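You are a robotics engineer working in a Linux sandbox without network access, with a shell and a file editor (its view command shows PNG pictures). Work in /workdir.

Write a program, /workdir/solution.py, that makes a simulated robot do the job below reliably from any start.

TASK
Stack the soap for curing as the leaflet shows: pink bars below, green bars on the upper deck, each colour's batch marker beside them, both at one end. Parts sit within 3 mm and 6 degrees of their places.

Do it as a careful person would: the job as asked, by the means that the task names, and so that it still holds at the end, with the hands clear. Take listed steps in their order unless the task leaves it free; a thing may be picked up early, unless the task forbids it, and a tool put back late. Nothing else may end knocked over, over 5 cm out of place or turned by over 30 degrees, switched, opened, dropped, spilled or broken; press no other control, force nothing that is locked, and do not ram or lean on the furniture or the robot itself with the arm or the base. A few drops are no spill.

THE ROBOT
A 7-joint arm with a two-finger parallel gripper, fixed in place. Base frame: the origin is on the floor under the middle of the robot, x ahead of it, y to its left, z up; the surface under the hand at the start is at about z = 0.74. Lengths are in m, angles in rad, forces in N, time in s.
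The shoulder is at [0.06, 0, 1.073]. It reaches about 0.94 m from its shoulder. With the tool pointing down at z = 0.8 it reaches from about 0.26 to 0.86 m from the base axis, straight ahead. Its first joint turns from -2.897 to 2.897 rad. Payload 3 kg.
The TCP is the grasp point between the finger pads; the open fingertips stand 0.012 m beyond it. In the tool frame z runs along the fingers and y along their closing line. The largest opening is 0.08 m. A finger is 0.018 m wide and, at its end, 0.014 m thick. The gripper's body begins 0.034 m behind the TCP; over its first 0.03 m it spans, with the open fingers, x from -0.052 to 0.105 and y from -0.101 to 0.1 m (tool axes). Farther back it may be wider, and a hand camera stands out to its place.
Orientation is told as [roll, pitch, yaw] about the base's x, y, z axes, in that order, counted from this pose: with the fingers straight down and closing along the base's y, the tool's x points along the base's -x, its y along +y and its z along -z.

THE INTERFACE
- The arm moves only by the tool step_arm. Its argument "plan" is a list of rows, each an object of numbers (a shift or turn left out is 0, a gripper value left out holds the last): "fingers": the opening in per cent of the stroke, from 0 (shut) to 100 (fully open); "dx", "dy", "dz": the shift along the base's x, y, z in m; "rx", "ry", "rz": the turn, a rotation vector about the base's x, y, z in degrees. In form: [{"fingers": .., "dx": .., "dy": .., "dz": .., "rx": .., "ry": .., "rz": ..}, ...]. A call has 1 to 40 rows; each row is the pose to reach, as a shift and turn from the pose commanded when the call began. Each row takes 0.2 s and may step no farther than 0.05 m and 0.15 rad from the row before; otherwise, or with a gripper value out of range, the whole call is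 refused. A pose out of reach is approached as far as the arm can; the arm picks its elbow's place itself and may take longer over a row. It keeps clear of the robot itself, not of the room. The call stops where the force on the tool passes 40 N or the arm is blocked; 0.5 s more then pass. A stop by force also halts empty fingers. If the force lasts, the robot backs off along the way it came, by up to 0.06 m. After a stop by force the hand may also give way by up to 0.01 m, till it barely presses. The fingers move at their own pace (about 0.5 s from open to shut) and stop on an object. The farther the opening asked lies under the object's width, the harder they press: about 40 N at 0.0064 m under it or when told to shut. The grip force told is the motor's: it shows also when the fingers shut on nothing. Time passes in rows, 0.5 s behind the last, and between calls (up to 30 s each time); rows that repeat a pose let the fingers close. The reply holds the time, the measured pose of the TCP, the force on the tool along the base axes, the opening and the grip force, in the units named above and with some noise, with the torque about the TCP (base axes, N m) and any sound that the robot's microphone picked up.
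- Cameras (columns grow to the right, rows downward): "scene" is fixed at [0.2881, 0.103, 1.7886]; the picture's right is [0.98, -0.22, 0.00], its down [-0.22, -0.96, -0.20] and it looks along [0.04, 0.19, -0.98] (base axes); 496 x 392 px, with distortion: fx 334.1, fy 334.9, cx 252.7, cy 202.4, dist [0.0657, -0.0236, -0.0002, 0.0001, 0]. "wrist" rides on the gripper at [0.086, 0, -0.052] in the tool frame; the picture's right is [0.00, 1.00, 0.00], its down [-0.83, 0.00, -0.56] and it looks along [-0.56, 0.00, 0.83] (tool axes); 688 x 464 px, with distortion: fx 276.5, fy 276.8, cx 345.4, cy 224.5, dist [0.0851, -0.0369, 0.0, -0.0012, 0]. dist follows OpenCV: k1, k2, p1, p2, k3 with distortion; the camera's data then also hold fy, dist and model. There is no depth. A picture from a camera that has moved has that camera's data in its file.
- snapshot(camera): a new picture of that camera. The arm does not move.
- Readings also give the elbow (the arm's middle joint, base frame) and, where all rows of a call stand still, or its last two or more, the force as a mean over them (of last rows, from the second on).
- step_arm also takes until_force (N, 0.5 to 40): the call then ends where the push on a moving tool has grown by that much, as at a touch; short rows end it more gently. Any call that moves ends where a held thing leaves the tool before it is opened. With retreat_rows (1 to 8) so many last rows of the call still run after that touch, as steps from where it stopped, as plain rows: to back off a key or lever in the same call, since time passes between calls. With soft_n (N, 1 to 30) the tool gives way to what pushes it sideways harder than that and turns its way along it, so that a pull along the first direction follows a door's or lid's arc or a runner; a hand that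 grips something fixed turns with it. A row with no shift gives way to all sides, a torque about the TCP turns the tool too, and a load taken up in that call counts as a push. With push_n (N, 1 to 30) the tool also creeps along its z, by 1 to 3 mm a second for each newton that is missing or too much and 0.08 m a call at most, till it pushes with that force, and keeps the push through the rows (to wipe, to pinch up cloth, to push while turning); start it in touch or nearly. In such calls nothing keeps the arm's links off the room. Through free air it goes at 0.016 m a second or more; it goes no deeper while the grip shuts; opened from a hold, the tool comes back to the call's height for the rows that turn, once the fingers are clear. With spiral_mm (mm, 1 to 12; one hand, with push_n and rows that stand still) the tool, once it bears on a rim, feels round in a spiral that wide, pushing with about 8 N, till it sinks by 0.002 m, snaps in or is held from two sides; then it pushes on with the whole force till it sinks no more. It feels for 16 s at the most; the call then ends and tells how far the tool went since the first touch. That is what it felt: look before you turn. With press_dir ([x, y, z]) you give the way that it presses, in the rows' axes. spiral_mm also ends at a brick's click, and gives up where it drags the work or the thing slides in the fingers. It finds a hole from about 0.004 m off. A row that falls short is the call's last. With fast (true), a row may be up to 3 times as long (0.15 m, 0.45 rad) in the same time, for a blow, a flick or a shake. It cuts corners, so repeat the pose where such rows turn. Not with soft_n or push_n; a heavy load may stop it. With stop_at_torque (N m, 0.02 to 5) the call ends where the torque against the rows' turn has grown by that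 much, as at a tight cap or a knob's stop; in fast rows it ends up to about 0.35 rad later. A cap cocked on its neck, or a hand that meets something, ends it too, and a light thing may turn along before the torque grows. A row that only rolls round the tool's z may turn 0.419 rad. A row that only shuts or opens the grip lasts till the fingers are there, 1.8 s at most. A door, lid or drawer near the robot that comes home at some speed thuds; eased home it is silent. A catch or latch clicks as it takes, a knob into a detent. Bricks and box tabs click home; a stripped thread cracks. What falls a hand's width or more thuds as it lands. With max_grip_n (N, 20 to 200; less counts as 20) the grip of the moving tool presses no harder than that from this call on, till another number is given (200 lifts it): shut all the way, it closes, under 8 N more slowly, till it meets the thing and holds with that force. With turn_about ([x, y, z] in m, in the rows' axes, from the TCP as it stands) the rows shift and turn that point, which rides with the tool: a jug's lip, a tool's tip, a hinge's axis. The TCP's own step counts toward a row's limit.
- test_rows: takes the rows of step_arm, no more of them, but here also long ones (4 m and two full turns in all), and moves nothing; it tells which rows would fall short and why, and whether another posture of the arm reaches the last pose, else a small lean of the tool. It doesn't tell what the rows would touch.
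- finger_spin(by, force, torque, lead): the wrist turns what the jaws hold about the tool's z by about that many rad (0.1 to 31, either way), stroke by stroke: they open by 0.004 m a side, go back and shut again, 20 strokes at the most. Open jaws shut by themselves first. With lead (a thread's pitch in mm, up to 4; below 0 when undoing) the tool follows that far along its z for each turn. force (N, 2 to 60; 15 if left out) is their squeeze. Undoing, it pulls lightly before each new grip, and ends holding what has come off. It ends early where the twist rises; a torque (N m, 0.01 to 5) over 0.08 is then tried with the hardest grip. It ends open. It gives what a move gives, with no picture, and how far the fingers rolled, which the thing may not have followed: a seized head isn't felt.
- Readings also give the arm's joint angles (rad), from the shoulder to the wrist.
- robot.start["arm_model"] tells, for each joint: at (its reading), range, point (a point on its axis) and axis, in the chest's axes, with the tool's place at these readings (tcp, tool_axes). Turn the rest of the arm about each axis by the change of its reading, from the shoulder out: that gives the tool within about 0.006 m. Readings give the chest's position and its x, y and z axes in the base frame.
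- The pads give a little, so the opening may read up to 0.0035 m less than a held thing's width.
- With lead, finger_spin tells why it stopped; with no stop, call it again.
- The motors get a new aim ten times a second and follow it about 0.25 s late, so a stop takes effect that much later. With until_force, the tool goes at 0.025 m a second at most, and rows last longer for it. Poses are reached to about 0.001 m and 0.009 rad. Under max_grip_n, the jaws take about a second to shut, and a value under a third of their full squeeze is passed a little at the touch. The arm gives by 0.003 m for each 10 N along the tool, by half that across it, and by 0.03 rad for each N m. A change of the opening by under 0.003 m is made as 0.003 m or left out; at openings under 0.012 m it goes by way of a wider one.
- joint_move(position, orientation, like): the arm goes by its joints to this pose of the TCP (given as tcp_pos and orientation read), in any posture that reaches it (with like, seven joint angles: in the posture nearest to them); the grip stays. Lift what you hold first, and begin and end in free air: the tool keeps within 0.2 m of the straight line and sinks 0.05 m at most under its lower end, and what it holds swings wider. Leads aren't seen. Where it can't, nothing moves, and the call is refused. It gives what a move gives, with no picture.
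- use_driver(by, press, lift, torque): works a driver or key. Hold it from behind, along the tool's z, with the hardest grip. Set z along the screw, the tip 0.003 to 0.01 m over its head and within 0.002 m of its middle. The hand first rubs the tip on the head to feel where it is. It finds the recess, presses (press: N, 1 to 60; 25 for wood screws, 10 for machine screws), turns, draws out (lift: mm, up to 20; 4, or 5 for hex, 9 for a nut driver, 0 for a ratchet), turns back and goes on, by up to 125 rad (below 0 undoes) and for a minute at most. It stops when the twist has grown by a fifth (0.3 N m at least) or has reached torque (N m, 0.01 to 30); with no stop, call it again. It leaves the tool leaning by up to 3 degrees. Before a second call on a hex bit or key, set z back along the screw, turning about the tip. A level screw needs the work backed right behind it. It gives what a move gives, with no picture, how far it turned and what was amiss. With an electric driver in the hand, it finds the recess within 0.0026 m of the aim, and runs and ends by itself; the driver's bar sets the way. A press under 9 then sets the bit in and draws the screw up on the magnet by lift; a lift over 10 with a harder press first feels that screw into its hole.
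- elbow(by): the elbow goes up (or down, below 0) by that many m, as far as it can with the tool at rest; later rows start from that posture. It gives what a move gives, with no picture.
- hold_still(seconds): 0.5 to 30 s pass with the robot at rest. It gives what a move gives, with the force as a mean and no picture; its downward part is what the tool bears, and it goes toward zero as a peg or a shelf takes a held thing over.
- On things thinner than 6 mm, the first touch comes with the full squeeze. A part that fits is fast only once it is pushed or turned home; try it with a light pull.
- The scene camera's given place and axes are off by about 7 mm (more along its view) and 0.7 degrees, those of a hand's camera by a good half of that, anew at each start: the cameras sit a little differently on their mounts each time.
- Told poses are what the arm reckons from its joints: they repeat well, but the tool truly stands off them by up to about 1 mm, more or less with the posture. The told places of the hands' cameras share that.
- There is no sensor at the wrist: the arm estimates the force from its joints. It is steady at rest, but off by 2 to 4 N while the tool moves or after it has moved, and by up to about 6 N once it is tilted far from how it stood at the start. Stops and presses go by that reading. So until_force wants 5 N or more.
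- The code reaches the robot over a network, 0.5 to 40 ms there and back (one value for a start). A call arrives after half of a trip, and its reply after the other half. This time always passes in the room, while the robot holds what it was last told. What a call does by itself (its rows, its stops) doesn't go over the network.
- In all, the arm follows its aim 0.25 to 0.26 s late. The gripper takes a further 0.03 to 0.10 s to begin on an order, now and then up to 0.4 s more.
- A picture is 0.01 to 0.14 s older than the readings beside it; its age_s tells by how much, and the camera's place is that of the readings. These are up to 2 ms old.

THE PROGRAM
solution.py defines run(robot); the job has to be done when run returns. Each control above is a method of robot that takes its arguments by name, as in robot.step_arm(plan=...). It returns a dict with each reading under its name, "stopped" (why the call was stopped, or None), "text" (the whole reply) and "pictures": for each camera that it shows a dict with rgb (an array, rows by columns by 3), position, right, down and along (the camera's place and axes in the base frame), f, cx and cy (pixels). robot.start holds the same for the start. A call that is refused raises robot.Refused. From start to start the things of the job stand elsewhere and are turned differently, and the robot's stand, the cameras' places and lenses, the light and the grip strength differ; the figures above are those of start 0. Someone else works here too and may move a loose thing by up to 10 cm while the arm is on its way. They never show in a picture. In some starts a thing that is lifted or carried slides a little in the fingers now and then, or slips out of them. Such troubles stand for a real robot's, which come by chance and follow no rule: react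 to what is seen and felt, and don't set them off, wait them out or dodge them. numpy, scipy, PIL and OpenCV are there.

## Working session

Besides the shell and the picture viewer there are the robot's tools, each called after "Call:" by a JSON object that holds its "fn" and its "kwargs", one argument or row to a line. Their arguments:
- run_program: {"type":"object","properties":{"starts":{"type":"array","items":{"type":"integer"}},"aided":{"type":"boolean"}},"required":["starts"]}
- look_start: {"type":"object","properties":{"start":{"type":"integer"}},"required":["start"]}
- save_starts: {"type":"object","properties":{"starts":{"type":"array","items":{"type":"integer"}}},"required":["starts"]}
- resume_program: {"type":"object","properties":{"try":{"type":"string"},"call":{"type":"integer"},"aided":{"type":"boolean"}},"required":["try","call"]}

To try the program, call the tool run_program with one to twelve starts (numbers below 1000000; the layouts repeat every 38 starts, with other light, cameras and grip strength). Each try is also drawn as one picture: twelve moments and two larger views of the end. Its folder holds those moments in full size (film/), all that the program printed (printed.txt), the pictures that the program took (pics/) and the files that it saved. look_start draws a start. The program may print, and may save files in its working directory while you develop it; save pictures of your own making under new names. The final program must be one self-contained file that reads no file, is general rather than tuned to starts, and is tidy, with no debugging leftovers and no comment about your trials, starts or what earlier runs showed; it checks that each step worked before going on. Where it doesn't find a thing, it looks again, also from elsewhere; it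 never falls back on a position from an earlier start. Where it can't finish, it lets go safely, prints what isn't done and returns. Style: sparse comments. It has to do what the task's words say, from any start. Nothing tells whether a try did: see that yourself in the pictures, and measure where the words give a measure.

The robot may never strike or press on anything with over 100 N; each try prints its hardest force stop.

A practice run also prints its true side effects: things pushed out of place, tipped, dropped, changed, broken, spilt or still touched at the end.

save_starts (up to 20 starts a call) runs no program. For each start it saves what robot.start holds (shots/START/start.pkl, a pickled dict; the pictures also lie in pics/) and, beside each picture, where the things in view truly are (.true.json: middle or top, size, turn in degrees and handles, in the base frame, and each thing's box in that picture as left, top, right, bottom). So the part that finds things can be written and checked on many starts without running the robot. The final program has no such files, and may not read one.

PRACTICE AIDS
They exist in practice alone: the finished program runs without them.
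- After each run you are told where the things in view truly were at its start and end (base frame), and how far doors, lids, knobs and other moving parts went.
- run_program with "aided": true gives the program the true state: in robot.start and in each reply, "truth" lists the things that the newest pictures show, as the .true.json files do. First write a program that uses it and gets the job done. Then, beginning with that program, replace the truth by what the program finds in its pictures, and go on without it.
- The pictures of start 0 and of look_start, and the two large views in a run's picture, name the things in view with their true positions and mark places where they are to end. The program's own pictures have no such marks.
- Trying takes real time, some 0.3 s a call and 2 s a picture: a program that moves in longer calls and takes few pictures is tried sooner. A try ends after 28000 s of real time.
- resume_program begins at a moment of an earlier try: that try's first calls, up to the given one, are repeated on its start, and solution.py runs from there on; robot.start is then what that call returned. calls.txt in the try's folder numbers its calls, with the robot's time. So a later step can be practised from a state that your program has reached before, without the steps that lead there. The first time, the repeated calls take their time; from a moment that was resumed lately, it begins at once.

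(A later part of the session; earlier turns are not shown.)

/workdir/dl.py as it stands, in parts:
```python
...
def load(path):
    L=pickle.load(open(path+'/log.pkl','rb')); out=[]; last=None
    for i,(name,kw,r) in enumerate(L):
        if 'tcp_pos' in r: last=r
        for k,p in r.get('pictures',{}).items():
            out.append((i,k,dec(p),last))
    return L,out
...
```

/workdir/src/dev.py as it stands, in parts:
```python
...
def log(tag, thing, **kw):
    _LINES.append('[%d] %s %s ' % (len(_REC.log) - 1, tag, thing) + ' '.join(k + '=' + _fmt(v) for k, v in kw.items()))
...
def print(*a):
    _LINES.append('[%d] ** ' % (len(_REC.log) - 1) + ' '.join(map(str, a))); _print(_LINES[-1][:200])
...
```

```bash
cd /workdir; cat src/d_plan.py
```

```text
# ---------------------------------------------------------------- clearance, grasps and routes

AMPLE, TIGHT, RUN_UP = 0.025, 0.004, 0.003
ALL_ROUND = range(0, 360, 30)
CORNERS = np.array(list(itertools.product((0, 1), repeat=3)))
FINGERTIPS = box_points(hand_boxes(0)[FINGERS], 0.02)
HAND_CORE = np.array([(*p, 1) for spans in hand_boxes(0)[BODY] + (0.007, -0.007)
                      for p in itertools.product(ticks(*spans[0], 0.03), ticks(*spans[1], 0.03), spans[2, 1:])])


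def box_gaps(points, boxes):
    near = points[((points > boxes[..., 0].min(0) - AMPLE) & (points < boxes[..., 1].max(0) + AMPLE)).all(1)]
    outside = np.maximum(np.maximum(boxes[:, None, :, 0] - near, near - boxes[:, None, :, 1]), 0)
    return np.sqrt((outside ** 2).sum(-1).min(1, initial=AMPLE ** 2))


# The tool's pose in the thing's frame and the room that the thing takes between the fingers, before and after they shut.
Grasp = namedtuple("Grasp", "before span after width cost")


class Place:
    """Where a thing can stand: equally good poses on a support, into which it sinks by `depth`."""

    def __init__(self, support, pose, depth, yaws=(0, 180), wants=None, cost=0.0):
        self.support, self.depth, self.wants, self.cost = support, depth, wants, cost
        self.poses = [pose @ turn(z=a * DEG) for a in yaws]

    @property
    def point(self):
        return (self.support.T @ self.poses[0])[:3, 3]


class Move(namedtuple("Move", "cost thing grasp place pose then", defaults=[None])):
    """A thing is taken and put down; `then` is its next move, if this one only leads up to that."""

    @property
    def goal(self):
        return self.place.support.T @ self.pose


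class Push(namedtuple("Push", "thing tool way freeing")):
    """The shut fingers, at a pose in a thing's frame, slide it along a level way, to free it or only to gain room."""

    @property
    def goal(self):
        return shift(*self.way) @ self.thing.T


def cheapest(costs):
    return np.argsort(costs)[:np.isfinite(costs).sum()]


def grasps(kind):
    """All ways of holding a kind of thing. A standing marker may be met askew: fingers on its faces straighten it."""
    sides, all_round, square, ways = (90, -90), range(-180, 180, 15), [(0, 0)], []
    if kind == "bar":
        for y, z in itertools.product(either(0, 0.012, 0.024, 0.035), (0.007, 0.020, 0.033, 0.0455, 0.0585)):
            shallow = min(0.044 - abs(y), z, 0.0655 - z) < 0.015
            ways.append((shift(0, y, z), sides, all_round, square, 0.026, 1.2 * shallow))
        ways += [(shift(x, y, 0.033) @ turn(y=90 * DEG), sides, all_round, square, 0.066, 0.5)
                 for x in (-0.005, 0.005) for y in (0, -0.02, 0.02, -0.032, 0.032)]
    elif kind == "marker":
        leaning, lying = either(0, 10, *range(20, 71, 5)), either(*range(40, 76, 5), 95)
        for y, z in [(0, 0.038)] + [(y, 0.043) for y in either(0, 0.011, 0.019)]:
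            most = {0: 41, 0.011: 53, 0.019: 26}[abs(y)]
            askew = [(a, b) for a in either(0, 10, 20, 30, 40, 48) for b in either(0, 8, 16, 22, 28)
                     if np.hypot(a / most, b / 30) < 1.02]
            ways.append((shift(0, y, z), sides, leaning, askew, 0.012, 40 * abs(y) + 60 * (z - 0.034)))
        for x, z in itertools.product(either(0, 0.008), (0.034, 0.040, 0.046)):
            askew = list(itertools.product(either(0, 10), either(0, 10)))
            ways.append((shift(x, 0, z), (0, 180), leaning, askew, 0.044, 80 * abs(x) + 60 * (z - 0.034)))
        for x, z in itertools.product(either(0.006, 0.009), (0.027, 0.034, 0.040, 0.046)):
            ways.append((shift(x, 0, z), (0, 180), lying, square, 0.044, 80 * abs(x) + 60 * abs(z - 0.040)))
        ways += [(shift(s * 0.009, 0, 0.0255) @ turn(y=s * 90 * DEG), sides, either(0, 15, 30), square, 0.051, 2)
                 for s in (-1, 1)]
        ways += [(shift(0, y, 0.034), sides, either(*range(75, 151, 15)), square, 0.012, 1) for y in either(0, 0.012)]
        ways += [(shift(x, 0, 0.030), (0, 180), either(*range(110, 151, 10)), square, 0.044, 1) for x in either(0, 0.008)]
    elif kind == "post":
        ways += [(turn(z=a * DEG) @ shift(x, 0, z), (0,), range(-90, 91, 15), square, 0.018, 100 * abs(x) + 30 * (0.095 - z))
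                 for x in either(0, 0.008) for z in (0.095, 0.078, 0.061) for a in ALL_ROUND]
    else:
        ways += [(shift(0, y, -0.0042), sides, (0,), square, 0.017, 100 * abs(y)) for y in either(0, 0.005)]
        ways += [(shift(0, 0, -0.002), sides, either(10, 20), square, 0.017, 1)]
    found, shape = [], SHAPES[kind]
    for T, yaws, pitches, askew, width, cost in ways:
        for yaw, pitch in itertools.product(yaws, pitches):
            across, down = T @ turn(z=yaw * DEG), DOWN @ turn(y=pitch * DEG)
            if box_gaps(apply(inv(across @ down), shape.cloud[::3]), hand_boxes(width)[BODY]).min() > 0.006:
                for twist, roll in askew:
                    before = across @ turn(z=twist * DEG) @ turn(x=roll * DEG) @ down
                    span = 2 * abs(apply(inv(before), shape.solids[0].corners)[:, 1]).max() if twist or roll else width
                    extra = (0.5 + abs(twist) / 20) * bool(twist) + (roll / 11) ** 2
                    found.append(Grasp(before, span, across @ down, width, cost + extra))
    if kind == "post":
        # Either end can become the top.
        found += [g._replace(before=shift(z=2 * PEG + POST_BODY) @ turn(x=np.pi) @ g.before) for g in found]
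    return found


GRASPS = {kind: grasps(kind) for kind in ("bar", "marker", "post", "deck")}
SQUARE = {kind: [g for g in ways if g.span == g.width] for kind, ways in GRASPS.items()}
SQUARE_TOOLS = {kind: np.array([g.before for g in ways]) for kind, ways in SQUARE.items()}


def tips_behind(cloud, R, yaw, overlap):
    """Poses of the turned tool for pushing a cloud along x, with their costs."""
    lowest, heights = apply(R, FINGERTIPS)[:, 2].min(), TABLE + np.array([0.003, 0.009, 0.0155, 0.0205, 0.031, 0.042])
    for aside, z in itertools.product(either(0, 0.006, 0.0115 * (yaw % 180 == 0)), heights):
        T = shift(0, aside - (R @ (0, 0, 0.012, 1))[1], z - lowest) @ R
        tips = apply(T, FINGERTIPS)
        met = cloud[(cloud[:, 2] > z - 0.001) & (abs(cloud[:, 1] - aside) < 0.017)]
        top = met[:, 2].max(initial=0)
        if top > z + overlap:
            behind = met[:, 0].min() - tips[tips[:, 2] < top + 0.002, 0].max() - RUN_UP
            yield shift(behind) @ T, 0.006 / (top - z) + 50 * abs(aside) + 0.5 * (yaw % 90 > 0)


def tips_over(cloud, R):
    """Poses of the turned tool for drawing a flat-topped cloud along x, with their costs."""
    tips = apply(R, FINGERTIPS)
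    lowest = tips[tips[:, 2] < tips[:, 2].min() + 0.001].mean(0)
    for x, y in itertools.product(either(0, 0.35, 0.7), either(0, 0.6)):
        yield shift(*(cloud.max(0) * (x, y, 1) + (0, 0, RUN_UP) - lowest)) @ R, abs(x - 0.35) + abs(y)


class Space:
    """The free room among things, above the table and before the wall behind it."""

    def __init__(self, things, table, kinematics, barred=()):
        self.things, self.clouds = things, [t.cloud for t in things]
        self.bounds = np.array([(c.min(0), c.max(0)) for c in self.clouds]).reshape(-1, 2, 3)
        self.table, self.kinematics, self.barred = table, kinematics, barred
        self.rated = {}
        self.relief, cloud = np.full((200, 200), TABLE + 0.007), np.vstack(self.clouds)
        np.maximum.at(self.relief, self.cells(cloud), cloud[:, 2])

    def cells(self, points):
        index = ((points - self.table.T[:3, 3]) / 0.008 + 100).astype(int).clip(0, 199)
        return index[..., 0], index[..., 1]

    def near(self, points, reach):
        low, high = points.min(0) - reach, points.max(0) + reach
        met = ((self.bounds[:, 0] < high) & (self.bounds[:, 1] > low)).all(1)
        cloud = np.vstack([c for c, m in zip(self.clouds, met) if m] + [np.zeros(3)])
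        return cloud[cloud[:, 2] > low[2]]

    def gaps(self, T, boxes, floor=TABLE):
        corners = apply(T, boxes[:, np.arange(3), CORNERS])
        lowest = corners[..., 2].min(1)
        to_wall = self.table.half[1] + 0.015 - apply(inv(self.table.T), corners)[..., 1].max(1)
        return np.min([box_gaps(apply(inv(T), self.near(corners.reshape(-1, 3), AMPLE)), boxes), lowest - floor, to_wall], 0)

    def reaches(self, T):
        """Whether the arm can take this pose with its forearm and wrist clear."""
        posture = self.kinematics.solve(T)
        if posture is None or any(d < 0.02 and a < 0.25 for d, a in (apart(T, B) for B in self.barred)):
            return False
        joints, axes = posture
        balls = [(joints[5] - s * axes[4], 0.08) for s in (0, 0.08, 0.16, 0.24, 0.32)] + [(joints[6], 0.07)]
        # The forearm bulges to one side.
        balls += [(joints[5] - s * axes[4] + 0.08 * axes[5], 0.066) for s in (0, 0.06, 0.12, 0.17)]
        return all(p[2] - r > TABLE and (norm(self.near(p[None], r) - p) > r).all() for p, r in balls)

    def room(self, T, width, thing, least=TIGHT):
        """The room left when coming down to a tool pose round a thing, and the opening that leaves most."""
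        body, own, room = hand_boxes(0)[BODY], thing.cloud[::2], AMPLE
        poses = [backed(T, rise) for rise in (0, 0.015, 0.035, 0.06)]
        for P in poses:
            room = min(room, self.gaps(P, body).min())
            if room < least:
                return room, None
        room = min(room, *(box_gaps(apply(inv(P), own), body).min() + 0.003 for P in poses[:3]))
        spare, extra = max((min(e / 2, *(self.gaps(P, hand_boxes(width + e)[FINGERS]).min() for P in poses[:3])), e)
                           for e in (min(0.016, 0.08 - width), 0.010, 0.0045))
        return min(room, spare + 0.003), width + extra

    def rate(self, T, width, thing):
        """The cost of the narrowness round a tool pose, inf where the hand can't go there, and the opening to use."""
        key = (np.round(T, 4) + 0).tobytes(), width
        if key not in self.rated:
            room, opening = self.room(T, width, thing)
            fine = room >= TIGHT and self.reaches(T) and self.reaches(backed(T, 0.08))
            self.rated[key] = (max(0, 0.010 - room) / 0.004) ** 2 if fine else np.inf, opening
        return self.rated[key]

    def strain(self, tools, middles):
        """What leaning, stretching, turning the camera away and holding off the middle cost; inf where plainly blocked."""
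        lean = np.arccos(np.clip(-tools[..., 2, 2], -1, 1))
        slack = self.kinematics.slack(tools)
        out = tools[..., :2, 3] - self.kinematics.shoulder[:2]
        side = tools[..., :2, 1]
        turned = np.arctan2(-(out * side).sum(-1), out[..., 0] * side[..., 1] - out[..., 1] * side[..., 0])
        lever = norm(tools[..., :2, 3] - middles[..., :2])
        cost = (lean / 0.55) ** 2 + ramp(slack, 0.012, 0) + (turned / 3) ** 2 + (lever / 0.04) ** 2
        fine = (lean < 76 * DEG) & (abs(tools[..., 2, 1]) < 0.74) & (slack > 0.001) & (slack < FOLDED)
        core = (tools[fine, :3] @ HAND_CORE.T).transpose(0, 2, 1)
        fine[fine] = (core[..., 2] > self.relief[self.cells(core)]).all(1)
        return np.where(fine, cost, np.inf)

    def fits(self, thing, place, pose):
        there = thing.at(place.support.T @ pose)
        return not any(there.overlaps(t) for t in self.things if not t.done and t is not place.support)

    def move(self, thing, places, limit=np.inf, holding=None):
        """The cheapest way of bringing a thing to one of the places, or None."""
        targets = [(place, pose) for place in places for pose in place.poses if self.fits(thing, place, pose)]
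        if not targets:
            return None
        standing = thing.upright and thing.T[2, 3] < TABLE + 0.002
        ways, best = [holding] if holding else (GRASPS if standing else SQUARE)[thing.kind], None
        taking = np.array([g.cost for g in ways], float)
        if not holding:
            taking += self.strain(thing.T @ np.array([g.before for g in ways]), thing.centre)
        goals = np.array([place.support.T @ pose for place, pose in targets])
        middles = (goals @ np.append(thing.shape.centre, 1))[:, :3]
        for i in cheapest(taking):
            grasp = ways[i]
            if not taking[i] < limit:
                break
            costs = taking[i] + self.strain(goals @ grasp.after, middles) + [place.cost for place, _ in targets]
            if costs.min() < limit and not holding:
                costs += self.rate(thing.T @ grasp.before, grasp.span, thing)[0]
            for k in np.argsort(costs):
                if not costs[k] < limit:
                    break
                cost = costs[k] + self.rate(goals[k] @ grasp.after, grasp.width, thing.at(goals[k]))[0]
                if cost < limit:
                    limit, best = cost - 0.05, Move(cost, thing, grasp, *targets[k])
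        return best

    def can_take(self, thing, limit=np.inf):
        ways, tools = SQUARE[thing.kind], thing.T @ SQUARE_TOOLS[thing.kind]
        handiest = cheapest(self.strain(tools, thing.centre))[:60]
        return any(self.rate(tools[i], ways[i].width, thing)[0] < limit for i in handiest)

    def frees(self, thing, way):
        """Whether a thing can be taken once it has gone a way, and also if it falls short."""
        return all(self.can_take(thing.at(shift(*(k * way)) @ thing.T), 1) for k in (1, 1 - 0.012 / norm(way)))

    def slides(self, thing, ways):
        """How far a thing can slide along each row of ways, which begin at nought; it may graze what it lies against."""
        points = thing.cloud[::len(thing.shape.cloud) // 150] + ways[:, :, None]
        margin = self.table.margin(points).min(-1)
        free = margin > min(margin[0, 0] - 0.001, 0.02)
        for other in self.things:
            if norm(other.centre - thing.centre) < other.shape.radius + thing.shape.radius + 0.2:
                gap = (abs(apply(inv(other.T), points) - other.shape.centre) - other.shape.half).max(-1).min(-1)
                free &= gap > min(gap[0, 0] - 0.003, 0.002)
        return np.minimum.accumulate(free, 1)

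    def sweeps(self, T, way):
        """Whether the shut hand can come down to a tool pose, go along a level way and leave again."""
        end, shut = shift(*way) @ T, hand_boxes(0)
        over = [backed(P, rise) for P in (T, end) for rise in (0, 0.02, 0.04, 0.06)]
        gaps = (self.gaps(P, shut) for P in self.kinematics.between(end, T, 0.012) + over)
        return (all(g[FINGERS].min() > 0.0015 and g[BODY].min() > TIGHT for g in gaps)
                and all(map(self.reaches, (T, end, backed(T, 0.06)))))

    def pushers(self, thing, ahead):
        """Tool poses with the shut fingertips just behind a thing, or just over a bar that lies flat, the handiest first."""
        frame = shift(*thing.centre[:2]) @ turn(z=ahead)
        cloud, tools, costs = apply(inv(frame), thing.cloud), [], []
        overlap = 0.005 if thing.kind == "bar" else 0.008
        for yaw, pitch in itertools.product(ALL_ROUND, either(0, 15, 30, 45)):
            R = turn(z=yaw * DEG) @ DOWN @ turn(y=pitch * DEG)
            for T, cost in tips_over(cloud, R) if thing.flat else tips_behind(cloud, R, yaw, overlap):
                tools.append(frame @ T)
                costs.append(cost)
        tools = np.reshape(tools, (-1, 4, 4))
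        tools = tools[cheapest(self.strain(tools, tools[:, :3, 3]) + costs)]
        tools = (T for T in tools if box_gaps(apply(inv(T), thing.cloud), hand_boxes(0)[BODY]).min() > TIGHT + RUN_UP)
        return list(itertools.islice((T for T in tools if self.sweeps(T, np.zeros(3))), 12))

    def crowding(self, points):
        return ndimage.gaussian_filter(np.maximum(self.relief - TABLE - 0.015, 1e-3), 5)[self.cells(points)]

    def push(self, thing, freeing):
        """The handiest push about along a thing's axes, to where it can be taken or else has most room, or None."""
        long = thing.T[:2, thing.shape.half.argmax()] if thing.kind == "post" else max(thing.T[:2, 1:3].T, key=norm)
        axes = np.arctan2(long[1], long[0]) + np.arange(4) * np.pi / 2
        angles, lengths = (axes[:, None] + np.arange(-20, 21, 5) * DEG).ravel(), np.arange(0, 0.19, 0.007)
        ways = lengths[:, None] * np.c_[np.cos(angles), np.sin(angles), 0 * angles][:, None]
        askew = abs(wrap(4 * (angles - axes[0])) / 4)
        costs = np.where(self.slides(thing, ways) & (lengths > 0.02), lengths + 0.1 * askew[:, None], np.inf)
        if not freeing:
            share = self.crowding(thing.centre + ways) / self.crowding(thing.centre)
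            costs += np.where(share < 0.8, share, np.inf)
        tools = [self.pushers(thing, ahead) if np.isfinite(part).any() else []
                 for ahead, part in zip(axes, np.split(costs, 4))]
        costs[np.repeat([not found for found in tools], 9)] = np.inf
        while np.isfinite(costs).any():
            i, k = np.unravel_index(costs.argmin(), costs.shape)
            costs[norm(ways - ways[i, k]) < 0.015] = np.inf
            if not freeing or self.frees(thing, ways[i, k]):
                for T in tools[i // 9]:
                    if self.allows(move := Push(thing, inv(thing.T) @ T, ways[i, k], freeing)):
                        return move
        return None

    def allows(self, move):
        thing, there = move.thing, move.thing.at(move.goal)
        if isinstance(move, Push):
            return (self.sweeps(thing.T @ move.tool, move.way)
                    and self.slides(thing, np.linspace(0, move.way, 20)[None]).all()
                    and (not move.freeing or self.frees(thing, move.way)))
        grasp = move.grasp
        return (self.fits(thing, move.place, move.pose) and self.rate(thing.T @ grasp.before, grasp.span, thing)[0] < np.inf
                and self.rate(move.goal @ grasp.after, grasp.width, there)[0] < np.inf
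                and (not move.then or self.allows(move.then)))

    def route(self, A, B, opening, load=None):
        """Rows from A up, across and down to B, for the hand and a load (its shape and its pose in the hand), or None."""
        boxes, between = hand_boxes(opening), self.kinematics.between

        def gap(T, floor=TABLE, sag=0.0):
            hand = self.gaps(T, boxes, floor).min()
            return min(hand, self.gaps(shift(z=-sag) @ T @ load[1], load[0].boxes, floor).min()) if load else hand

        def in_front(T):
            return shift(*(-max(0, (inv(self.table.T) @ T)[1, 3] + 0.03) * self.table.T[:3, 1])) @ T

        def raised(T, height):
            return next(filter(self.reaches, (at_height(T, z) for z in np.arange(height, T[2, 3], -0.025))), T)

        halfway = between(A, B, 9, 9, 2)[0]
        centred = shift(*(apply(self.table.T, (0, -0.08, 0)) - halfway[:3, 3])) @ halfway
        for easing, height in itertools.product((9, 0.1), np.arange(max(A[2, 3], B[2, 3]), 1.25, 0.025)):
            ends = [raised(T, height) for T in (A, B)]
            gaps = np.array([gap(T, TABLE + 0.06, 0.008) for T in ends])
            if gaps.min() < (0.018 if easing > 1 else 0.003):
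                continue
            if not all(gap(T) > 0.0005 for P, Q in zip((A, B), ends) for T in between(P, Q, 0.02)):
                continue

            def clear(T):
                eased = gaps - 0.002 + easing * norm(np.array(ends)[:, :3, 3] - T[:3, 3])
                return gap(T, TABLE + 0.06, 0.008) > min(0.018, *eased)

            for vias in ([], [in_front(A), in_front(B)], [in_front(A), centred, in_front(B)]):
                stops = ends[:1] + [raised(T, height) for T in vias] + ends[1:]
                across = [T for P, Q in zip(stops, stops[1:]) for T in between(P, Q, 0.022, 0.1)]
                if all(clear(T) for T in across) and all(self.reaches(T) for T in across[::2]):
                    stops = [A] + stops + [B]
                    legs = [between(P, Q) for P, Q in zip(stops, stops[1:]) if max(apart(P, Q)) > 2e-4]
                    return [T for leg in legs for T in leg + leg[-1:]]
        return None

    def clear_heights(self, frame, spots, clouds):
        """For each cloud that rides with the tool, the lowest tool height at each spot (whole cells from a level frame)."""
        cell, half = 0.004, 300
        ground = apply(inv(self.table.T) @ frame, level_grid((0, 0), half * cell, 0, cell).swapaxes(0, 1))
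        relief, cloud = np.where(ground[..., 1] > self.table.half[1], 2.0, TABLE), np.vstack(self.clouds)
        np.maximum.at(relief, tuple(np.round(apply(inv(frame), cloud)[:, :2] / cell + half).astype(int).T), cloud[:, 2])
        relief = cv2.dilate(relief, cv2.getStructuringElement(cv2.MORPH_ELLIPSE, (7, 7))).astype(np.float32)
        flat, heights = np.array([len(relief), 1]), []
        for points in clouds:
            points = points[np.argsort(points[:, 2])] @ frame[:3, :3]
            offsets, lowest = np.unique(np.round(points[:, :2] / cell).astype(int) @ flat, return_index=True)
            under = relief.take(((spots + half) @ flat)[:, None] + offsets, mode="clip")
            heights.append((under - points[lowest, 2].astype(np.float32)).max(1))
        return np.array(heights, float)

    def low_route(self, A, B, opening, load):
        """Rows from A to B that keep a load low and away from the table's edges, where a fall does least harm, or None."""
        kinematics, boxes = self.kinematics, hand_boxes(opening)
        sweep = kinematics.sweep(A, B)
        shares = np.linspace(0, 1, 2 + int(sweep / 0.2))
        turns = np.array(kinematics.blend(A, B, shares))
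        frame = shift(*B[:2, 3]) @ turn(z=np.arctan2(B[1, 1], B[0, 1]))
        cells = np.argwhere(np.ones((141, 141))) - 70
        spots = apply(frame, np.c_[0.012 * cells, np.zeros(len(cells))])
        cells, spots = (a[self.table.holds(spots, -0.02)] for a in (cells, spots))
        hand, body = box_points(boxes, 0.012), apply(load[1], load[0].cloud)
        clouds = [np.vstack([apply(R, hand) - (0, 0, 0.018), apply(R, body) - (0, 0, 0.03)]) for R in turns]
        tools = np.repeat(turns[:, None], len(spots), 1)
        tools[..., :3, 3] = spots
        tools[..., 2, 3] = self.clear_heights(frame, 3 * cells, clouds)
        slack = kinematics.slack(tools)
        k, i = np.nonzero((slack > 0.003) & (slack < FOLDED - 0.005))
        if len(k) < 100:
            return None
        nodes, z = np.c_[k, cells[i]], tools[k, i, 2, 3]
        a, b = cKDTree(nodes).query_pairs(1.8, output_type="ndarray").T
        beside = z.copy()
        np.maximum.at(beside, np.r_[a, b], z[np.r_[b, a]])
        fall = (z + beside) / 2 + np.array([apply(R, body)[:, 2].min() for R in turns])[k] - TABLE
        risk = (1 + (fall / 0.04) ** 2) * (1 + 4 * ramp(self.table.margin(spots)[i] - 0.6 * fall, 0.06, 0))
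        lengths = norm((nodes[a] - nodes[b]) * (0.03, 0.012, 0.012)) + abs(z[a] - z[b])
        graph = sparse.coo_matrix((lengths * (risk[a] + risk[b]), (a, b)), (len(z), len(z)))
        ends = [np.r_[n, (inv(frame) @ T)[:2, 3] / 0.012] for n, T in ((0, A), (len(turns) - 1, B))]
        path, last = [norm(nodes - ends[0]).argmin()], norm(nodes - ends[1]).argmin()
        onward = sparse.csgraph.dijkstra(graph, False, last, True)[1]
        while onward[path[-1]] >= 0:
            path.append(onward[path[-1]])
        if norm(nodes[[path[0], path[-1]]] - ends).max() > 0.9:
            return None
        track = np.c_[shares[k], spots[i, :2], z][path[:1] + path + path[-1:]]
        track[:, 3] = ndimage.grey_closing(ndimage.maximum_filter1d(track[:, 3], 3), 11, mode="nearest")
        track[:, :3] = ndimage.gaussian_filter1d(track[:, :3], 1.2, 0, mode="nearest")
        track[[0, -1]] = [(n, *T[:2, 3], max(T[2, 3], track[-n, 3])) for n, T in ((0, A), (1, B))]
        moves = np.diff(track, axis=0)
        times = np.r_[0, np.cumsum(np.maximum(norm(moves[:, 1:]) / 0.03, abs(moves[:, 0]) * sweep / 0.12) + 1e-6)]

        def poses(count):
            values = np.array([np.interp(np.linspace(0, times[-1], count + 1), times, column) for column in track.T])
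            return [shift(*p) @ R for p, R in zip(values[1:].T, kinematics.blend(A, B, values[0]))]

        def gap(T):
            return min(self.gaps(T, boxes).min(), self.gaps(T @ load[1], load[0].boxes).min())

        across, least = poses(int(times[-1]) + 1), min(0.008, gap(A), gap(B)) - 0.003
        up, down = kinematics.between(A, across[0], 0.03), kinematics.between(across[-1], B, 0.03)
        if all(gap(T) > least for T in up + poses(2 * len(across)) + down) and all(self.reaches(T) for T in across):
            return up + across + across[-1:] + down + down[-1:]
        return None
```

```bash
cd /workdir; cat jl.py; python jl.py 041_start389 145-172; cat runs/041_start389/printed.txt | tail -30
```

```text
import pickle,sys,numpy as np
L=pickle.load(open(f'runs/{sys.argv[1]}/log.pkl','rb')); a,b=map(int,sys.argv[2].split('-'))
for i in range(a,b+1):
    n,kw,r=L[i]
    if 'tcp_pos' in r: print(i,n,len(kw.get('plan',[])),np.round(r['tcp_pos'],3),np.round(np.degrees(r['orientation'])),'q',np.round(r['joint angles'],2),'f',np.round(r['force']),'el',np.round(r['elbow'],2),(r['stopped'] or '')[:30],r['text'].split('\n')[-1][:150] if len(sys.argv)>3 else '')
print([j for j in L[0][2]['arm_model']['range']])
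145 step_arm 4 [0.197 0.32  0.858] [  0. -15.  62.] q [ 0.93 -0.09  0.38  3.02  0.43 -0.06 -0.21] f [-0.  0.  1.] el [0.06 0.06 1.4 ]  
146 step_arm 1 [0.196 0.32  0.841] [  0. -15.  62.] q [ 0.93  0.    0.37  3.01  0.41 -0.14 -0.2 ] f [ 1. -1. -0.] el [0.08 0.08 1.39] stopped in row 1: the force on 
147 step_arm 1 [0.196 0.32  0.841] [  0. -15.  62.] q [ 0.93  0.    0.37  3.01  0.41 -0.14 -0.2 ] f [ 1. -0. -0.] el [0.08 0.08 1.39]  
148 step_arm 4 [0.197 0.32  0.891] [  0. -15.  62.] q [ 0.85 -0.27  0.49  3.02  0.54  0.12 -0.27] f [ 0.  0. -1.] el [0.02 0.02 1.4 ]  
150 elbow 0 [0.197 0.32  0.89 ] [  0. -15.  62.] q [ 0.85 -0.26  0.49  3.02  0.53  0.12 -0.27] f [ 1.  0. -1.] el [0.02 0.02 1.4 ]  
151 step_arm 20 [0.527 0.544 0.915] [   6.   19. -171.] q [ 0.7   0.63  0.25  1.64 -0.64  0.81 -1.95] f [3. 0. 1.] el [0.24 0.18 1.28]  
152 step_arm 12 [0.673 0.641 0.836] [  10.   35. -114.] q [ 0.55  1.35  0.51  0.82 -0.71  0.46 -3.17] f [ 3. -1.  0.] el [0.31 0.2  1.07]  
153 elbow 0 [0.673 0.642 0.835] [  10.   34. -114.] q [ 0.61  1.32  0.39  0.83 -0.54  0.43 -3.23] f [ 2.  0. -2.] el [0.31 0.21 1.08]  
155 step_arm 4 [0.679 0.639 0.782] [  10.   34. -114.] q [ 0.67  1.57  0.41  0.48 -0.48  0.5  -3.35] f [ 0.  1. -0.] el [0.29 0.22 1.  ]  
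156 step_arm 1 [0.679 0.639 0.783] [  10.   34. -114.] q [ 0.67  1.57  0.41  0.48 -0.48  0.5  -3.34] f [0. 1. 0.] el [0.29 0.22 1.  ]  
157 step_arm 2 [0.676 0.641 0.807] [  10.   34. -114.] q [ 0.62  1.42  0.4   0.71 -0.53  0.45 -3.26] f [ 1. -1. -1.] el [0.3  0.21 1.04]  
158 step_arm 20 [0.179 0.58  0.866] [   0.   35. -120.] q [ 2.07  0.54 -0.76  2.36 -0.5  -0.23 -2.17] f [ 1.  1. -2.] el [0.01 0.21 1.31]  
159 step_arm 11 [0.073 0.538 0.829] [  -0.   35. -120.] q [ 2.07  0.54 -0.24  2.4   1.   -0.38 -3.34] f [ 2. -2.  1.] el [-0.03  0.21  1.3 ]  
160 step_arm 3 [0.072 0.538 0.856] [  -0.   35. -120.] q [ 2.11  0.48 -0.27  2.36  1.27 -0.34 -3.61] f [ 1. -1.  1.] el [-0.03  0.2   1.32]  
161 elbow 0 [0.072 0.538 0.856] [  -0.   35. -120.] q [ 2.11  0.48 -0.26  2.36  1.27 -0.34 -3.61] f [ 0. -1.  1.] el [-0.03  0.2   1.32]  
162 step_arm 20 [0.073 0.538 0.857] [  -0.   35. -120.] q [ 2.12  0.48 -0.27  2.35  1.28 -0.34 -3.62] f [ 1. -2.  0.] el [-0.03  0.2   1.32]  
164 elbow 0 [0.072 0.538 0.857] [  -0.   35. -120.] q [ 2.12  0.48 -0.27  2.35  1.28 -0.34 -3.62] f [ 1. -2.  0.] el [-0.03  0.2   1.32]  
165 step_arm 20 [0.072 0.538 0.858] [  -0.   35. -120.] q [ 2.13  0.48 -0.28  2.35  1.29 -0.34 -3.63] f [ 1. -1. -0.] el [-0.03  0.2   1.32]  
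167 elbow 0 [0.072 0.538 0.858] [  -0.   35. -120.] q [ 2.13  0.48 -0.28  2.35  1.29 -0.34 -3.63] f [ 1. -1. -0.] el [-0.03  0.2   1.32]  
168 step_arm 20 [0.072 0.538 0.859] [  -0.   35. -120.] q [ 2.13  0.48 -0.29  2.35  1.3  -0.33 -3.64] f [ 1. -2. -0.] el [-0.03  0.19  1.32]  
170 elbow 0 [0.073 0.538 0.859] [  -0.   35. -120.] q [ 2.13  0.48 -0.29  2.35  1.3  -0.33 -3.64] f [ 1. -2. -0.] el [-0.03  0.19  1.32]  
171 step_arm 20 [0.072 0.538 0.861] [  -0.   35. -120.] q [ 2.15  0.47 -0.3   2.35  1.32 -0.33 -3.66] f [ 2. -2. -0.] el [-0.04  0.19  1.32]  
[[-2.86234, 2.86234], [-1.72788, 1.72788], [-2.86234, 2.86234], [0.10472, 3.03687], [-2.86234, 2.86234], [-0.57596, 3.12414], [-3.64774, 2.07694]]
[159] ** Setback: the arm doesn't get there: out of reach.
[235] ** Stopped: can't find the deck. Not done: 1 x pink bar, 4 x post, 1 x deck, 1 x green marker, 6 x green bar.
236 calls, 63 pictures, 755 s, cpu 66 s
```

```bash
cd /workdir; python - <<'E'
import pickle,numpy as np
L=pickle.load(open('runs/041_start389/log.pkl','rb'))
for i in (158,159,160,162):
    n,kw,r=L[i]; print(i,r['text'][:900]); print()
E
grep -n "" runs/041_start389/log.txt | sed -n '/^.*\[14[0-9]\]/,$p' | head -60 | cut -c1-220; cat t52.py; cat dl.py
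```

```text
158 clock: 263.4
tcp_pos: [0.1791, 0.5798, 0.8663]
orientation: [0.0, 0.612, -2.096]
force: [1.0, 1.1, -1.5]
moment: [-0.01, 0.1, 0.11]
width: 0.0115
finger_force: 27.8
joint angles: [2.073, 0.539, -0.764, 2.363, -0.501, -0.234, -2.173]
elbow: [0.007, 0.2138, 1.3139]
joints allow a turn about the tool's z of: [6.283, -2.618]
chest position: [0.0, -0.0, 1.0731]
chest axes: [[1.0, 0.0001, 0.0], [-0.0001, 1.0, 0.0], [0.0, 0.0, 1.0]]

159 clock: 266.4
tcp_pos: [0.0732, 0.5384, 0.829]
orientation: [-0.002, 0.612, -2.096]
force: [1.5, -1.8, 0.7]
moment: [0.11, 0.11, 0.34]
width: 0.0115
finger_force: 27.7
joint angles: [2.066, 0.541, -0.243, 2.395, 1.004, -0.379, -3.344]
elbow: [-0.033, 0.2131, 1.3031]
out of reach, approached as far as the arm can: row 5 (row 5: the arm would meet the robot's body; short by 0.019 m and 0.0 rad)
joints allow a turn about the tool's z of: [5.76, 0.0]
chest position: [0.0, -0.0, 1.0731]
chest axes: [[1.0, 0.0001, 0.0], [-0.0001, 1.0, 0.0], [0.0, 0.0, 1.0]]

160 clock: 267.6
tcp_pos: [0.0722, 0.5378, 0.8558]
orientation: [-0.002, 0.612, -2.096]
force: [0.7, -1.3, 0.6]
moment: [0.07, 0.05, 0.31]
width: 0.0115
finger_force: 27.6
joint angles: [2.114, 0.482, -0.267, 2.356, 1.272, -0.342, -3.613]
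elbow: [-0.0331, 0.197, 1.316]
out of reach, approached as far as the arm can: row 3 (row 3: the arm would meet the robot's body; short by 0.014 m and 0.0 rad)
joints allow a turn about the tool's z of: [5.934, 0.0]
chest position: [0.0, -0.0, 1.0731]
chest axes: [[1.0, 0.0, 0.0], [0.0, 1.0, 0.0], [0.0, 0.0, 1.0]]

162 clock: 269.1
tcp_pos: [0.0726, 0.5377, 0.8571]
orientation: [-0.002, 0.612, -2.094]
force: [0.6, -1.6, 0.3]
moment: [0.02, 0.11, 0.25]
width: 0.0115
finger_force: 28.3
joint angles: [2.121, 0.478, -0.274, 2.354, 1.283, -0.337, -3.623]
elbow: [-0.034, 0.1959, 1.3171]
out of reach, approached as far as the arm can: row 1 (row 1: the arm would meet the robot's body; short by 0.038 m and 0.0 rad)
joints allow a turn about the tool's z of: [5.934, 0.0]
chest position: [0.0, -0.0, 1.0731]
chest axes: [[1.0, 0.0, 0.0], [0.0, 1.0, 0.0], [0.0, 0.0, 1.0]]

84:[140] grip post width=17.30 off=(0.6 -0.6 0.1) r=(0.1 0.0 0.1) lean=15.00 at=(0.0 0.0 95.0)
85:[141] travel post rows=24 top=885.30
86:[144] load post first=0.65 sup=0.67 gain=5.06 d=(-0.0 0.0 0.0) r=(0.0 0.0 -0.0) n=128
87:[144] locate deck kept=0.79 best=0.78 moved=0.7mm/0.1°
88:[146] down post off=(-4.7 -0.1 -16.5) r=(-0.1 -0.0 0.0) touched=True short=0.40 f=(1.0 -0.8 -0.5)
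89:[149] put post sup=0.85 d=(-0.7 -0.1 0.0) r=(0.0 0.0 1.4)
90:[149] MOVE green marker cost=6.25 to=holder
91:[150] travel None rows=32 top=915.70
92:[154] locate green marker kept=0.42 best=0.84 moved=1.1mm/0.0°
93:[156] grip green marker width=11.50 off=(0.4 0.1 -0.2) r=(-0.1 0.1 0.1) lean=35.79 at=(0.0 0.0 43.0)
94:[157] travel green marker rows=31 top=866.19
95:[159] ** Setback: the arm doesn't get there: out of reach.
96:[184] stock base sup=0.71 fill=0.92 seen=3.25 moved=0.5mm/0.1°
97:[184] stock deck sup=0.64 fill=0.62 seen=2.30 moved=0.1mm/0.1°
98:[184] stock post sup=0.84 fill=0.86 seen=8.00 moved=0.4mm/0.3°
99:[184] stock post sup=0.85 fill=0.84 seen=8.00 moved=0.3mm/6.4°
100:[184] stock post sup=0.00 fill=0.00 seen=0.00 moved=0.0mm/0.0°
101:[184] stock pink bar sup=0.00 fill=0.00 seen=0.00 moved=0.0mm/0.0°
102:[184] stock pink bar sup=0.78 fill=1.00 seen=0.27 moved=6.1mm/5.6°
103:[184] stock pink bar sup=0.80 fill=0.92 seen=7.57 moved=0.6mm/1.4°
104:[184] stock pink bar sup=0.00 fill=0.00 seen=0.00 moved=0.0mm/0.0°
105:[184] stock pink bar sup=0.00 fill=0.00 seen=0.00 moved=0.0mm/0.0°
106:[184] stock post sup=0.00 fill=0.00 seen=0.00 moved=0.0mm/0.0°
107:[184] stock pink bar sup=0.00 fill=0.00 seen=0.00 moved=0.0mm/0.0°
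108:[184] stock green bar sup=0.00 fill=1.00 seen=0.02 moved=0.0mm/0.0°
109:[184] stock green bar sup=0.87 fill=1.00 seen=8.00 moved=0.5mm/0.1°
110:[184] stock green bar sup=0.00 fill=0.00 seen=0.00 moved=0.0mm/0.0°
111:[184] stock green bar sup=0.00 fill=0.00 seen=0.00 moved=0.0mm/0.0°
112:[184] stock green bar sup=0.00 fill=0.00 seen=0.00 moved=0.0mm/0.0°
113:[184] stock holder sup=0.86 fill=0.74 seen=5.42 moved=0.8mm/0.4°
114:[184] stock holder sup=0.00 fill=0.00 seen=0.00 moved=0.0mm/0.0°
115:[184] stock green bar sup=0.00 fill=0.00 seen=0.00 moved=0.0mm/0.0°
116:[184] stock pink marker sup=0.00 fill=0.00 seen=0.00 moved=0.0mm/0.0°
117:[206] stock base sup=0.74 fill=0.92 seen=2.85 moved=0.5mm/0.1°
118:[206] stock post sup=0.85 fill=0.85 seen=7.00 moved=0.0mm/0.2°
119:[206] stock post sup=0.87 fill=0.84 seen=7.00 moved=0.2mm/8.9°
120:[206] stock post sup=0.00 fill=0.00 seen=0.00 moved=0.0mm/0.0°
121:[206] stock pink bar sup=0.00 fill=0.00 seen=0.00 moved=0.0mm/0.0°
122:[206] stock pink bar sup=0.87 fill=1.00 seen=0.23 moved=2.7mm/0.5°
123:[206] stock pink bar sup=0.81 fill=0.92 seen=6.63 moved=0.6mm/1.5°
124:[206] stock pink bar sup=0.00 fill=0.00 seen=0.00 moved=0.0mm/0.0°
125:[206] stock pink bar sup=0.00 fill=0.00 seen=0.00 moved=0.0mm/0.0°
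126:[206] stock post sup=0.00 fill=0.00 seen=0.00 moved=0.0mm/0.0°
127:[206] stock pink bar sup=0.00 fill=0.00 seen=0.00 moved=9.1mm/5.2°
128:[206] stock green bar sup=0.00 fill=1.00 seen=0.03 moved=0.0mm/0.0°
129:[206] stock green bar sup=0.86 fill=1.00 seen=7.00 moved=0.1mm/0.0°
130:[206] stock green bar sup=0.00 fill=0.00 seen=0.00 moved=0.0mm/0.0°
131:[206] stock green bar sup=0.00 fill=0.00 seen=0.00 moved=0.0mm/0.0°
132:[206] stock green bar sup=0.00 fill=0.00 seen=0.00 moved=0.0mm/0.0°
133:[206] stock holder sup=0.89 fill=0.74 seen=4.71 moved=0.1mm/0.0°
134:[206] stock holder sup=0.00 fill=0.00 seen=0.00 moved=0.0mm/0.0°
135:[206] stock green bar sup=0.00 fill=0.00 seen=0.00 moved=0.0mm/0.0°
136:[206] stock pink marker sup=0.00 fill=0.00 seen=0.00 moved=0.0mm/0.0°
137:[206] offer deck at=(255.1 450.8 893.2) z=(0.7 -0.6 0.3) score=0 sup=0.27 fill=0.72 seen=1.35
138:[206] offer deck at=(255.1 450.8 893.2) z=(0.7 -0.6 0.3) score=0 sup=0.27 fill=0.72 seen=1.35
139:[230] stock base sup=0.73 fill=0.93 seen=3.25 moved=0.5mm/0.1°
140:[230] stock post sup=0.85 fill=0.86 seen=8.00 moved=0.0mm/0.7°
141:[230] stock post sup=0.87 fill=0.83 seen=8.00 moved=0.1mm/3.8°
142:[230] stock post sup=0.00 fill=0.00 seen=0.00 moved=0.0mm/0.0°
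143:[230] stock pink bar sup=0.00 fill=0.00 seen=0.00 moved=0.0mm/0.0°
from sim import *
import phys
from rl import states
def revive(run,k=None):
    L,S=states(run); k=k or max(S); s=S[k][0]['state']; W=[Thing(*t[:3]) for t in s['things']]; table=Table.__new__(Table); table.T=s['table']
    A=shift(*apply(table.T,(0,-0.1,0.33)))@turn(z=heading(table.T)+np.pi/2)@DOWN
    j=Dry(W,table,L[0][2],A)
    for t,e in zip(W,s['things']):
        if e[3]: t.place,t.pose=min(((p,q) for ps in j.planner.steps for p in ps if p.wants==t.sort for q in p.poses),key=lambda a:sum(apart(a[0].support.T@a[1],t.T)*np.array([1,0.01])))
        t.strayed=not t.upright
    return j
if __name__=='__main__':
  for run in sys.argv[1:]:
    j=revive(run); G['print']=lambda *a:j.out.append('!'+a[0][:30]); t0=time.time()
    try: j.work()
    except Failure as e: j.out.append('FAIL '+str(e))
    print(run,time.time()-t0,' '.join(j.out))
# dev helpers: load logs
import pickle, cv2, numpy as np, json, glob, os
def dec(p):
    p=dict(p); 
    if p['rgb'].ndim<3 or p['rgb'].shape[-1]!=3: p['rgb']=cv2.imdecode(p['rgb'],1)
    return p
def load(path):
    L=pickle.load(open(path+'/log.pkl','rb')); out=[]; last=None
    for i,(name,kw,r) in enumerate(L):
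        if 'tcp_pos' in r: last=r
        for k,p in r.get('pictures',{}).items():
            out.append((i,k,dec(p),last))
    return L,out
def truth(n):
    out={}
    for f in sorted(glob.glob(f'shots/{n}/pics/*.true.json')):
        for t in json.load(open(f))['things']: out[tuple(t['centre'])]=t
    return list(out.values())
def code(*names):
    g={'log':lambda *a,**k:None}
    for n in names: exec(compile(open(f'/workdir/src/{n}.py').read(),f'src/{n}.py','exec'),g)
    return g
```

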